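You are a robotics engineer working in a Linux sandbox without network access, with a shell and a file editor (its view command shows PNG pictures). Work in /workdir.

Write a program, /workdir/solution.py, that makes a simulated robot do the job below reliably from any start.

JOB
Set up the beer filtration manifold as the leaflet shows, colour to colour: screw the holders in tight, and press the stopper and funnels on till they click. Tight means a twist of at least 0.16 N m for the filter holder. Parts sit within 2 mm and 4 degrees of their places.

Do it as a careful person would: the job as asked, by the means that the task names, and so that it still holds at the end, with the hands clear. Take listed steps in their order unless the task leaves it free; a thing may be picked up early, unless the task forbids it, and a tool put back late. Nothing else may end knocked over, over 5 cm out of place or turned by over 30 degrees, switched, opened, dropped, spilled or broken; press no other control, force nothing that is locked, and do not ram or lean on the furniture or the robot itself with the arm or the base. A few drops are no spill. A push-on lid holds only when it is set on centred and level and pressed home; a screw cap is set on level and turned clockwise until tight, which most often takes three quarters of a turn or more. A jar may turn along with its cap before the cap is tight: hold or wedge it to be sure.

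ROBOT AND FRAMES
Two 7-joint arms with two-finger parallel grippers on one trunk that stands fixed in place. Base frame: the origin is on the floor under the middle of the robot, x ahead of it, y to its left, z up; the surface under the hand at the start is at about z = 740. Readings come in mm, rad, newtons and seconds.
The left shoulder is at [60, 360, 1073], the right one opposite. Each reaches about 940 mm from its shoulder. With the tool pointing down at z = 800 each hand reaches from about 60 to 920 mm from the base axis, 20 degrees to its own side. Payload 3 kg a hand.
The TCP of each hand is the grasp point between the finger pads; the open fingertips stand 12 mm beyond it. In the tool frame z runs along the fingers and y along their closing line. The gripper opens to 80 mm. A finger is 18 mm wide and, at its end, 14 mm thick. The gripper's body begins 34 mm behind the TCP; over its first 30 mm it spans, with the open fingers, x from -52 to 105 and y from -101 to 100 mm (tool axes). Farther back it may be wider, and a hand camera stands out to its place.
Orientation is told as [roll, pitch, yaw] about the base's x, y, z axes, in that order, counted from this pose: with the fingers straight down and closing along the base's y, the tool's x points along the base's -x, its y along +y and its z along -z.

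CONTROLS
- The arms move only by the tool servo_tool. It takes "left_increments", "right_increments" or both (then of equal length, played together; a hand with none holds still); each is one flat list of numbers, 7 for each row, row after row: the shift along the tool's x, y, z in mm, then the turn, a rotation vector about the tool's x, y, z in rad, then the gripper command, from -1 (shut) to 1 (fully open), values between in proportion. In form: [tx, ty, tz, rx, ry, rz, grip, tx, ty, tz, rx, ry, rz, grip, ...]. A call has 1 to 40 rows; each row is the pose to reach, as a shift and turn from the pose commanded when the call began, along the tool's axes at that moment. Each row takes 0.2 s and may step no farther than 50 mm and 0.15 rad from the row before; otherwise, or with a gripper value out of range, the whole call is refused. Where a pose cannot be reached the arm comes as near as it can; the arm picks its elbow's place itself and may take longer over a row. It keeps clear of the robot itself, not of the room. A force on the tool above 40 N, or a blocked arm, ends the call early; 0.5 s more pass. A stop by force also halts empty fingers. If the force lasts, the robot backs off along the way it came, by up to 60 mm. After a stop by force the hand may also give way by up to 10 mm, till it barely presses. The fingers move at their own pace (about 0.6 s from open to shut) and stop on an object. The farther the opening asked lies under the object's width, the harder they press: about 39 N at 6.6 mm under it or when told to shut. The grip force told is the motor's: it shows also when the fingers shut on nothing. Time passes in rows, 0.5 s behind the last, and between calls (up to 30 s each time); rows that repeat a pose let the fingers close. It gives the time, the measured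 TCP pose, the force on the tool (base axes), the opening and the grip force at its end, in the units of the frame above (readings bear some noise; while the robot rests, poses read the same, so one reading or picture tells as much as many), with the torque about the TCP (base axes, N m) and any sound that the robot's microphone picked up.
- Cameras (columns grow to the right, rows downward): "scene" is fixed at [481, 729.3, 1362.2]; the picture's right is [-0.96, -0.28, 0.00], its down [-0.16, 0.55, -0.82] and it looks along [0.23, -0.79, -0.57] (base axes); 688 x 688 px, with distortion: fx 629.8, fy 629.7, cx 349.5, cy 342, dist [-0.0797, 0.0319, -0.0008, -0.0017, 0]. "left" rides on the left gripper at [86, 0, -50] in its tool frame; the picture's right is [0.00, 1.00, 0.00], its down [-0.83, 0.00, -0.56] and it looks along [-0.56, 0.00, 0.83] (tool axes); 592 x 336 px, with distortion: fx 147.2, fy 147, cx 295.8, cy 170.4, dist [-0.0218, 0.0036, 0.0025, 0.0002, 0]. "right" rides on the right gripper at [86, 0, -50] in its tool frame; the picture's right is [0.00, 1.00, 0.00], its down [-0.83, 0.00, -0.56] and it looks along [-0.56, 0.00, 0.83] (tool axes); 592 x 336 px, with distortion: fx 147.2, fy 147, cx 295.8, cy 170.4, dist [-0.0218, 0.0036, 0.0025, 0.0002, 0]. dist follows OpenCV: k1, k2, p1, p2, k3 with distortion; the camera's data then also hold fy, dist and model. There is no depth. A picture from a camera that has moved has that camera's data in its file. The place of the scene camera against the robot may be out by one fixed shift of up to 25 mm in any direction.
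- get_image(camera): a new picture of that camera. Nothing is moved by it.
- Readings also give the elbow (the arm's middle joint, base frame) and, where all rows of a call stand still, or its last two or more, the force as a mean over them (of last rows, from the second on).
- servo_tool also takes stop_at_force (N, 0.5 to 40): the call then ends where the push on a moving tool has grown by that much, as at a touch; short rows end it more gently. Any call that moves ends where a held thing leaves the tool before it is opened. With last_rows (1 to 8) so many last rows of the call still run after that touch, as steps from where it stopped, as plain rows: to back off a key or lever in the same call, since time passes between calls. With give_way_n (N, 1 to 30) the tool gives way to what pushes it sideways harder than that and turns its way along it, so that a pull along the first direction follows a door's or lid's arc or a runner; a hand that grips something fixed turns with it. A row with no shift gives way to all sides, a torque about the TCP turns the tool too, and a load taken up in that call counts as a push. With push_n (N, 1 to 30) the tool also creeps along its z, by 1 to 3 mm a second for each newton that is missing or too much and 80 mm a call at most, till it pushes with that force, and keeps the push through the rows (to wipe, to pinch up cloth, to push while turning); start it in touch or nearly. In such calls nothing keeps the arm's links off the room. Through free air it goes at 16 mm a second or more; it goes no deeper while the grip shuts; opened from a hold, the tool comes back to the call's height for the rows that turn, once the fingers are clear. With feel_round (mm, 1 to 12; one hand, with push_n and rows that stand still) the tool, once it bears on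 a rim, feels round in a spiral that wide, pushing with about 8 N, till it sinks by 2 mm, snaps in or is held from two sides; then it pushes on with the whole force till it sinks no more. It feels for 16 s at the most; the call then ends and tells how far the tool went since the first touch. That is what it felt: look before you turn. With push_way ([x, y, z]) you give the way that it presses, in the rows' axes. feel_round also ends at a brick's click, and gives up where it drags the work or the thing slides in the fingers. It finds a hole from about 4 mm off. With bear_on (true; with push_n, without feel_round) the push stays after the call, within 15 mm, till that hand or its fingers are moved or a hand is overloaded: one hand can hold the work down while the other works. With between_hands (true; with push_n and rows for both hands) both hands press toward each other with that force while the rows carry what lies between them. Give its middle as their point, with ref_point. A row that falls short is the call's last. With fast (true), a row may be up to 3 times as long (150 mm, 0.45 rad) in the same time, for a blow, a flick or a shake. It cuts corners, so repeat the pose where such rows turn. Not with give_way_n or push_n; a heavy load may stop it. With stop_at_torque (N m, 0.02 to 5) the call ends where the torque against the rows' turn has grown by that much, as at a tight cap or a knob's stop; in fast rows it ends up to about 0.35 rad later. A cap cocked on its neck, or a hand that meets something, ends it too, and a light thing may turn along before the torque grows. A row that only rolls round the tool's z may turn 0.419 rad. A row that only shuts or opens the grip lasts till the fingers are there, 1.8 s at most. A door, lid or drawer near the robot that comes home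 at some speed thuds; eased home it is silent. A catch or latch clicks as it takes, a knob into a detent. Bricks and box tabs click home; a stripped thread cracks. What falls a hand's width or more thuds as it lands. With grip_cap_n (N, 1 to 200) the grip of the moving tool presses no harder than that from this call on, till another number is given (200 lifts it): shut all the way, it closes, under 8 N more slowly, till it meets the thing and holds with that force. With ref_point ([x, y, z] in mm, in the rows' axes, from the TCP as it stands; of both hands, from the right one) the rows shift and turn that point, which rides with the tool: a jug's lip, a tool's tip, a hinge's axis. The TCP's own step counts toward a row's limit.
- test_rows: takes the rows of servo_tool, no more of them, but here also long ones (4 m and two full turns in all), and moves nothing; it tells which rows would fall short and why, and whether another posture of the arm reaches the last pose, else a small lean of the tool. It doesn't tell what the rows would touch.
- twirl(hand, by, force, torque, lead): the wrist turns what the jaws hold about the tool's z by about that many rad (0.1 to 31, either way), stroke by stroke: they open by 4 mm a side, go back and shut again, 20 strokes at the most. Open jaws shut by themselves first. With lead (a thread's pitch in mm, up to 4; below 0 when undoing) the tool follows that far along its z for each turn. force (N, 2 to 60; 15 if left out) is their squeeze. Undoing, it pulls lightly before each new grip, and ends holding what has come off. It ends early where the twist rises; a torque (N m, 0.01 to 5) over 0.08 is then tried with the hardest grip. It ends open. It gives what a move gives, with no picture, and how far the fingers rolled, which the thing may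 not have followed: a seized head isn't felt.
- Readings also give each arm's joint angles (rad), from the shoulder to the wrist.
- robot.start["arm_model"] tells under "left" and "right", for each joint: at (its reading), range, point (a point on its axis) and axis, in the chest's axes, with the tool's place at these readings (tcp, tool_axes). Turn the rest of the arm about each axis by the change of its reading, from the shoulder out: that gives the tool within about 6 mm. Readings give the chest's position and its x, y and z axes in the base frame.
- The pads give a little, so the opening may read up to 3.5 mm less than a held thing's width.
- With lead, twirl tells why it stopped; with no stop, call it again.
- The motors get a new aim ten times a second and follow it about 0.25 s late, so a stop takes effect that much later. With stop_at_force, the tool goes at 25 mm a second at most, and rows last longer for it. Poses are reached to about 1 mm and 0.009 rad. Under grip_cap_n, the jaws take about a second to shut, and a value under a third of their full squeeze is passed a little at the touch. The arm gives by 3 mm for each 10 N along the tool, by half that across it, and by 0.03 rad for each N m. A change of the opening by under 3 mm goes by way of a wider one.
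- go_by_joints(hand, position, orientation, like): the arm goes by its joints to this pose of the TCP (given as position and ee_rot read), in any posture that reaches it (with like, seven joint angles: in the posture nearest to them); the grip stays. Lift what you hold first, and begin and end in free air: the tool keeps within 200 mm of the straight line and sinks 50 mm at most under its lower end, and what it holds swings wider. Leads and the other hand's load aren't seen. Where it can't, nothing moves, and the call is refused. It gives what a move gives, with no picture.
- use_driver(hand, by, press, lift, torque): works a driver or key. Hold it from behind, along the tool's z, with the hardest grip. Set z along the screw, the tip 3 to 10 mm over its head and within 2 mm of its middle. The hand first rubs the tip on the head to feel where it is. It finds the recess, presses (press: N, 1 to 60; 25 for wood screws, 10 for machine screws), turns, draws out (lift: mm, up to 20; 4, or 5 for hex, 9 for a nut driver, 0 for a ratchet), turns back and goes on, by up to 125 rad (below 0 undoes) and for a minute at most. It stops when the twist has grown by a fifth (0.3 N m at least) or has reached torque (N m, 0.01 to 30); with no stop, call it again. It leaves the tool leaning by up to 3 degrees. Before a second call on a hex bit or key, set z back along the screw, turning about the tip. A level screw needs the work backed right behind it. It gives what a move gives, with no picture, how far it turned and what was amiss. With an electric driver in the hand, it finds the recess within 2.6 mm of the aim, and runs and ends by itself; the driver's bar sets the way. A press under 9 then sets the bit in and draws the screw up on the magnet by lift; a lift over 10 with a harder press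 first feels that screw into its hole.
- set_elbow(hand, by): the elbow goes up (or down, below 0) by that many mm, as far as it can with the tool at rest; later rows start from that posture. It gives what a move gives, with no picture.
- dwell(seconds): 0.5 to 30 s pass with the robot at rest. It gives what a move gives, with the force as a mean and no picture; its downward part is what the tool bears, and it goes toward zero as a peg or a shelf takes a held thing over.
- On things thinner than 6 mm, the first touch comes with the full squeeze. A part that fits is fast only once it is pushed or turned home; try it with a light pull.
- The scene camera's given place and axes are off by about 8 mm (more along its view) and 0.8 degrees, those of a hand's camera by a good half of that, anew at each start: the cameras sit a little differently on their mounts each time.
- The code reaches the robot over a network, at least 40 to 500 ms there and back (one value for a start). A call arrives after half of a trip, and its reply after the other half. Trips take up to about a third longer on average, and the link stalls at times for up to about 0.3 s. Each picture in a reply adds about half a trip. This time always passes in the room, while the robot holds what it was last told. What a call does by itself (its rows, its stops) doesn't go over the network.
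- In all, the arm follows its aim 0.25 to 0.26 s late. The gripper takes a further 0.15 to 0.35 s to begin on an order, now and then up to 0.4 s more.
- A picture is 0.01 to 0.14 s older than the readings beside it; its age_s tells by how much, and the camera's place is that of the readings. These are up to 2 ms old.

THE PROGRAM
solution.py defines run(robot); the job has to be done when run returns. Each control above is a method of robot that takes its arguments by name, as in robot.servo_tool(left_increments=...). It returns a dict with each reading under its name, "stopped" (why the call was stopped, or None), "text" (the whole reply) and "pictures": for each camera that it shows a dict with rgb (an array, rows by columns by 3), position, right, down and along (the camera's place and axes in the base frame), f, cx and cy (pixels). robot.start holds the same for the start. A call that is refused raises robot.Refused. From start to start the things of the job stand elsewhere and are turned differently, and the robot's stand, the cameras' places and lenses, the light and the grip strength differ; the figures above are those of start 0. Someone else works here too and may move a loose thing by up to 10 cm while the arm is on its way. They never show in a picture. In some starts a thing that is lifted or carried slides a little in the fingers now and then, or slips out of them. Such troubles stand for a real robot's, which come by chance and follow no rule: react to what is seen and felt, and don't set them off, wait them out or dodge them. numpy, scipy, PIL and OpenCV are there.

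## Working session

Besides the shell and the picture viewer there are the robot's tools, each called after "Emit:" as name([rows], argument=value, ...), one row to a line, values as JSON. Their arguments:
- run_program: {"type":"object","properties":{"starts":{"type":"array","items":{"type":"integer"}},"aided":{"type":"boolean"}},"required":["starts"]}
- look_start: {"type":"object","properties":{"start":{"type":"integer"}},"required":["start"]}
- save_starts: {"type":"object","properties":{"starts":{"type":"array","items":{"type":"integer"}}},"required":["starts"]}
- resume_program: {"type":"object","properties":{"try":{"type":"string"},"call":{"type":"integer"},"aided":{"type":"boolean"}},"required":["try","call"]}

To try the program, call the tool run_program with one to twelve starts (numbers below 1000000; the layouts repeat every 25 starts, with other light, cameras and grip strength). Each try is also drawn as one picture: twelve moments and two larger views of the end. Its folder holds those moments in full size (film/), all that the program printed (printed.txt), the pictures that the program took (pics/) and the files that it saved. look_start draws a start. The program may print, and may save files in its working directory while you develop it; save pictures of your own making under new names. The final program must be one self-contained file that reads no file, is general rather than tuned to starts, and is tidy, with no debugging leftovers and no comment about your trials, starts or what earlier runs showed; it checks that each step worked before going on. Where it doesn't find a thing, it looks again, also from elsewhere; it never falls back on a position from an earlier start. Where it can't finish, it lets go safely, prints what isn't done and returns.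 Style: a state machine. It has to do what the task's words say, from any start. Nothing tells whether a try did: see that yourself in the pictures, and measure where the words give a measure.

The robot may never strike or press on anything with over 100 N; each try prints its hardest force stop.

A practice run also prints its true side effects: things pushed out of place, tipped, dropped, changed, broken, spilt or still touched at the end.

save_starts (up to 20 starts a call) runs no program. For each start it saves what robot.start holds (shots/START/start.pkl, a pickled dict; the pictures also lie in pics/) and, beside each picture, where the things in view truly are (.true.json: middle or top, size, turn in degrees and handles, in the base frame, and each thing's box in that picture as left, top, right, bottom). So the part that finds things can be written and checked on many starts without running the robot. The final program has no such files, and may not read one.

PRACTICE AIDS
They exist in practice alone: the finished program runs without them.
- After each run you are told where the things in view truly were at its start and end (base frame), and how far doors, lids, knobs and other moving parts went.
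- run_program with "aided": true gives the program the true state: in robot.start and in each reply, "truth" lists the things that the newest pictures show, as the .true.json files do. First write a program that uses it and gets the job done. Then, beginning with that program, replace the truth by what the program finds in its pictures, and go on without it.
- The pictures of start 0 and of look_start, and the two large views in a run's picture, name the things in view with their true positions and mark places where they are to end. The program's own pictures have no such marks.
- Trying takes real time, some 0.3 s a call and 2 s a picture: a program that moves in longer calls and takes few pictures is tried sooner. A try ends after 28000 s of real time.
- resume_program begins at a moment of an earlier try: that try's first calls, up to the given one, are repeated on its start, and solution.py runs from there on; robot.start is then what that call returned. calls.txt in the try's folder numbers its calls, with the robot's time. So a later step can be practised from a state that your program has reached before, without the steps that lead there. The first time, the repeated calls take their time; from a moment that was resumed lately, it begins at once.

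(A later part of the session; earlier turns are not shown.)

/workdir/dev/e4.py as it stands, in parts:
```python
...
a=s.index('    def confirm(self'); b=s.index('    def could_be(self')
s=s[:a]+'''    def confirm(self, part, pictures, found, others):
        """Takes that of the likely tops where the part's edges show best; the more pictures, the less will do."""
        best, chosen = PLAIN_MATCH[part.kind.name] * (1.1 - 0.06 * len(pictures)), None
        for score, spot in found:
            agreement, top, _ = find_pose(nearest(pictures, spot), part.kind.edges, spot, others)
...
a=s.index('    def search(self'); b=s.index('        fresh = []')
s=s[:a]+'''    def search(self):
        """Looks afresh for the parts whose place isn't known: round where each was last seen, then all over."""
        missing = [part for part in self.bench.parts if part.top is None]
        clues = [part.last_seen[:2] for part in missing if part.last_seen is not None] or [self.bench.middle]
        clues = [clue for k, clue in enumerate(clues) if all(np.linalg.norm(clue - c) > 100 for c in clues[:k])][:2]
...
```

```bash
cd /workdir; cmp solution.py runs/044_start524/solution.py && cmp solution.py runs/041_start409/solution.py && echo same; grep -c "" solution.py; grep -n "print(" solution.py; grep -niE "trial|start [0-9]|earlier|debug|pickle|open\(" solution.py; for f in runs/04[1-4]_start*/printed.txt; do n=$(grep -vc "is set up" $f); [ $n -gt 0 ] && { echo $f; grep -v "is set up" $f | cut -c1-110; }; done; python - <<'EOF'
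import cv2,glob,numpy as np
ims=[]
for f in sorted(glob.glob('runs/04[34]_start*/film.png')):
    im=cv2.imread(f)[700:940,800:1200]
    cv2.putText(im,f.split('/')[1],(5,20),0,0.6,(0,0,255),2); ims.append(cv2.resize(im,None,fx=1.2,fy=1.2))
ims+=[np.zeros_like(ims[0])]*3
cv2.imwrite('dev/a.png',np.vstack([np.hstack(ims[k:k+4]) for k in range(0,16,4)]))
EOF
```

```text
same
1603
1118:                print(f"{state.__name__}: {trouble}")
1122:                print(f"{state.__name__} can't go on: {reason}")
1592:        print("Not done: " + ", ".join(f"{kind.name} at the {port} port" for kind, port in self.steps))
1599:        print("The manifold is set up.")
453:        trials = [(*triangulate(pictures, edges, top, reach, posts, unit(np.r_[s, 1])), s) for s in slopes]
454:        best, top, slope = max(trials, key=lambda trial: trial[0])
runs/041_start409/printed.txt
carry: the right arm was stopped: stopped in row 10 (right hand): the held thing left the tool; the commanded 
carry: the right arm was stopped: stopped in row 11 (right hand): the held thing left the tool; the commanded 
lift: the lid didn't come up
runs/041_start412/printed.txt
pick: the lid has gone
runs/042_start420/printed.txt
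carry: the right arm was stopped: stopped in row 10 (right hand): the held thing left the tool; the commanded 
runs/042_start422/printed.txt
lift: the disc didn't come up
carry: the left arm was stopped: stopped in row 9 (left hand): the held thing left the tool; the commanded pos
runs/042_start423/printed.txt
aim: the red funnel isn't where it was
runs/043_start500/printed.txt
carry: the right arm was stopped: stopped in row 9 (right hand): the held thing left the tool; the commanded p
runs/043_start502/printed.txt
pick: the fingers missed the lid
inspect: the lid can't be made out
runs/043_start503/printed.txt
carry: the right arm was stopped: stopped in row 10 (right hand): the held thing left the tool; the commanded 
pick: the lid has gone
runs/044_start518/printed.txt
carry: the left arm was stopped: stopped in row 10 (left hand): the held thing left the tool; the commanded po
runs/044_start524/printed.txt
carry: the right arm was stopped: stopped in row 16 (right hand): the held thing left the tool; the commanded 
```

View /workdir/dev/a.png

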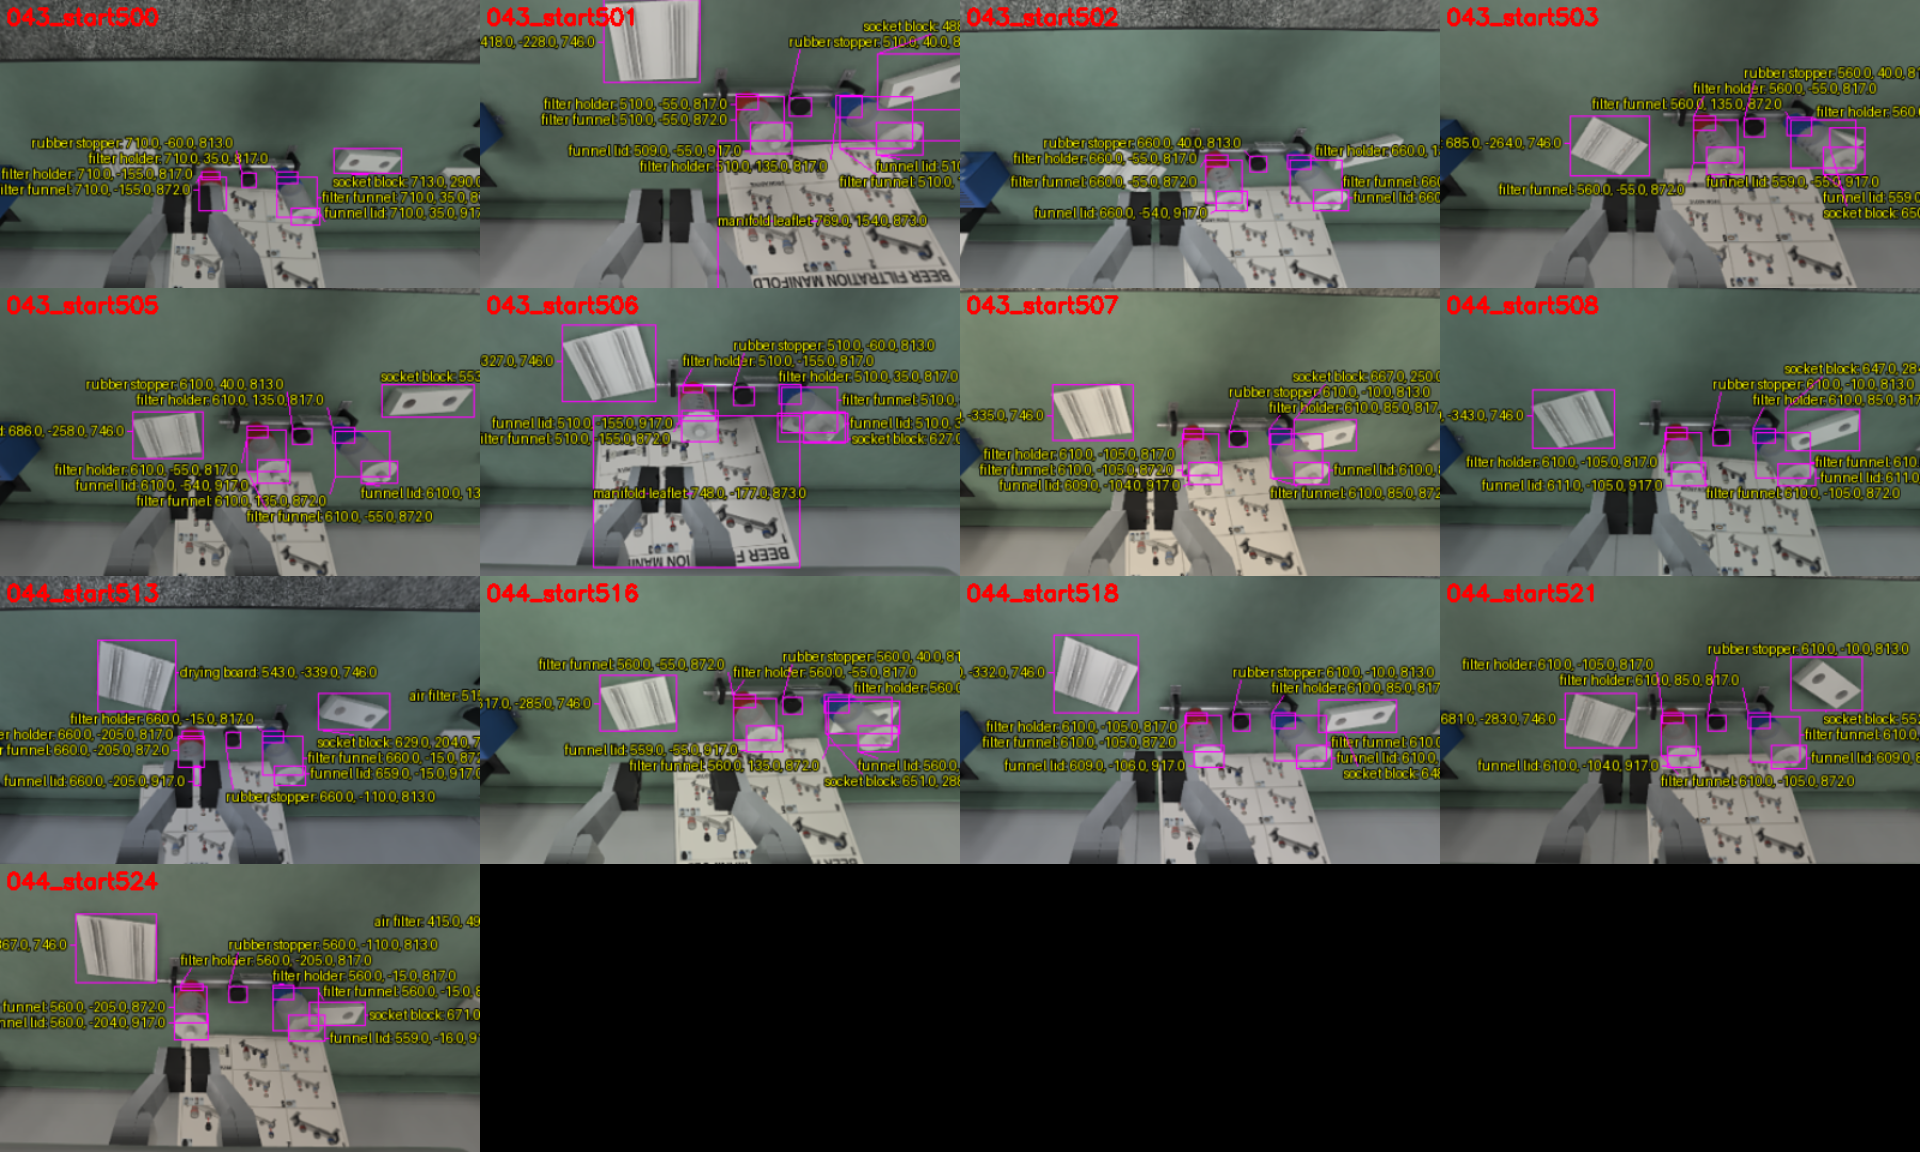

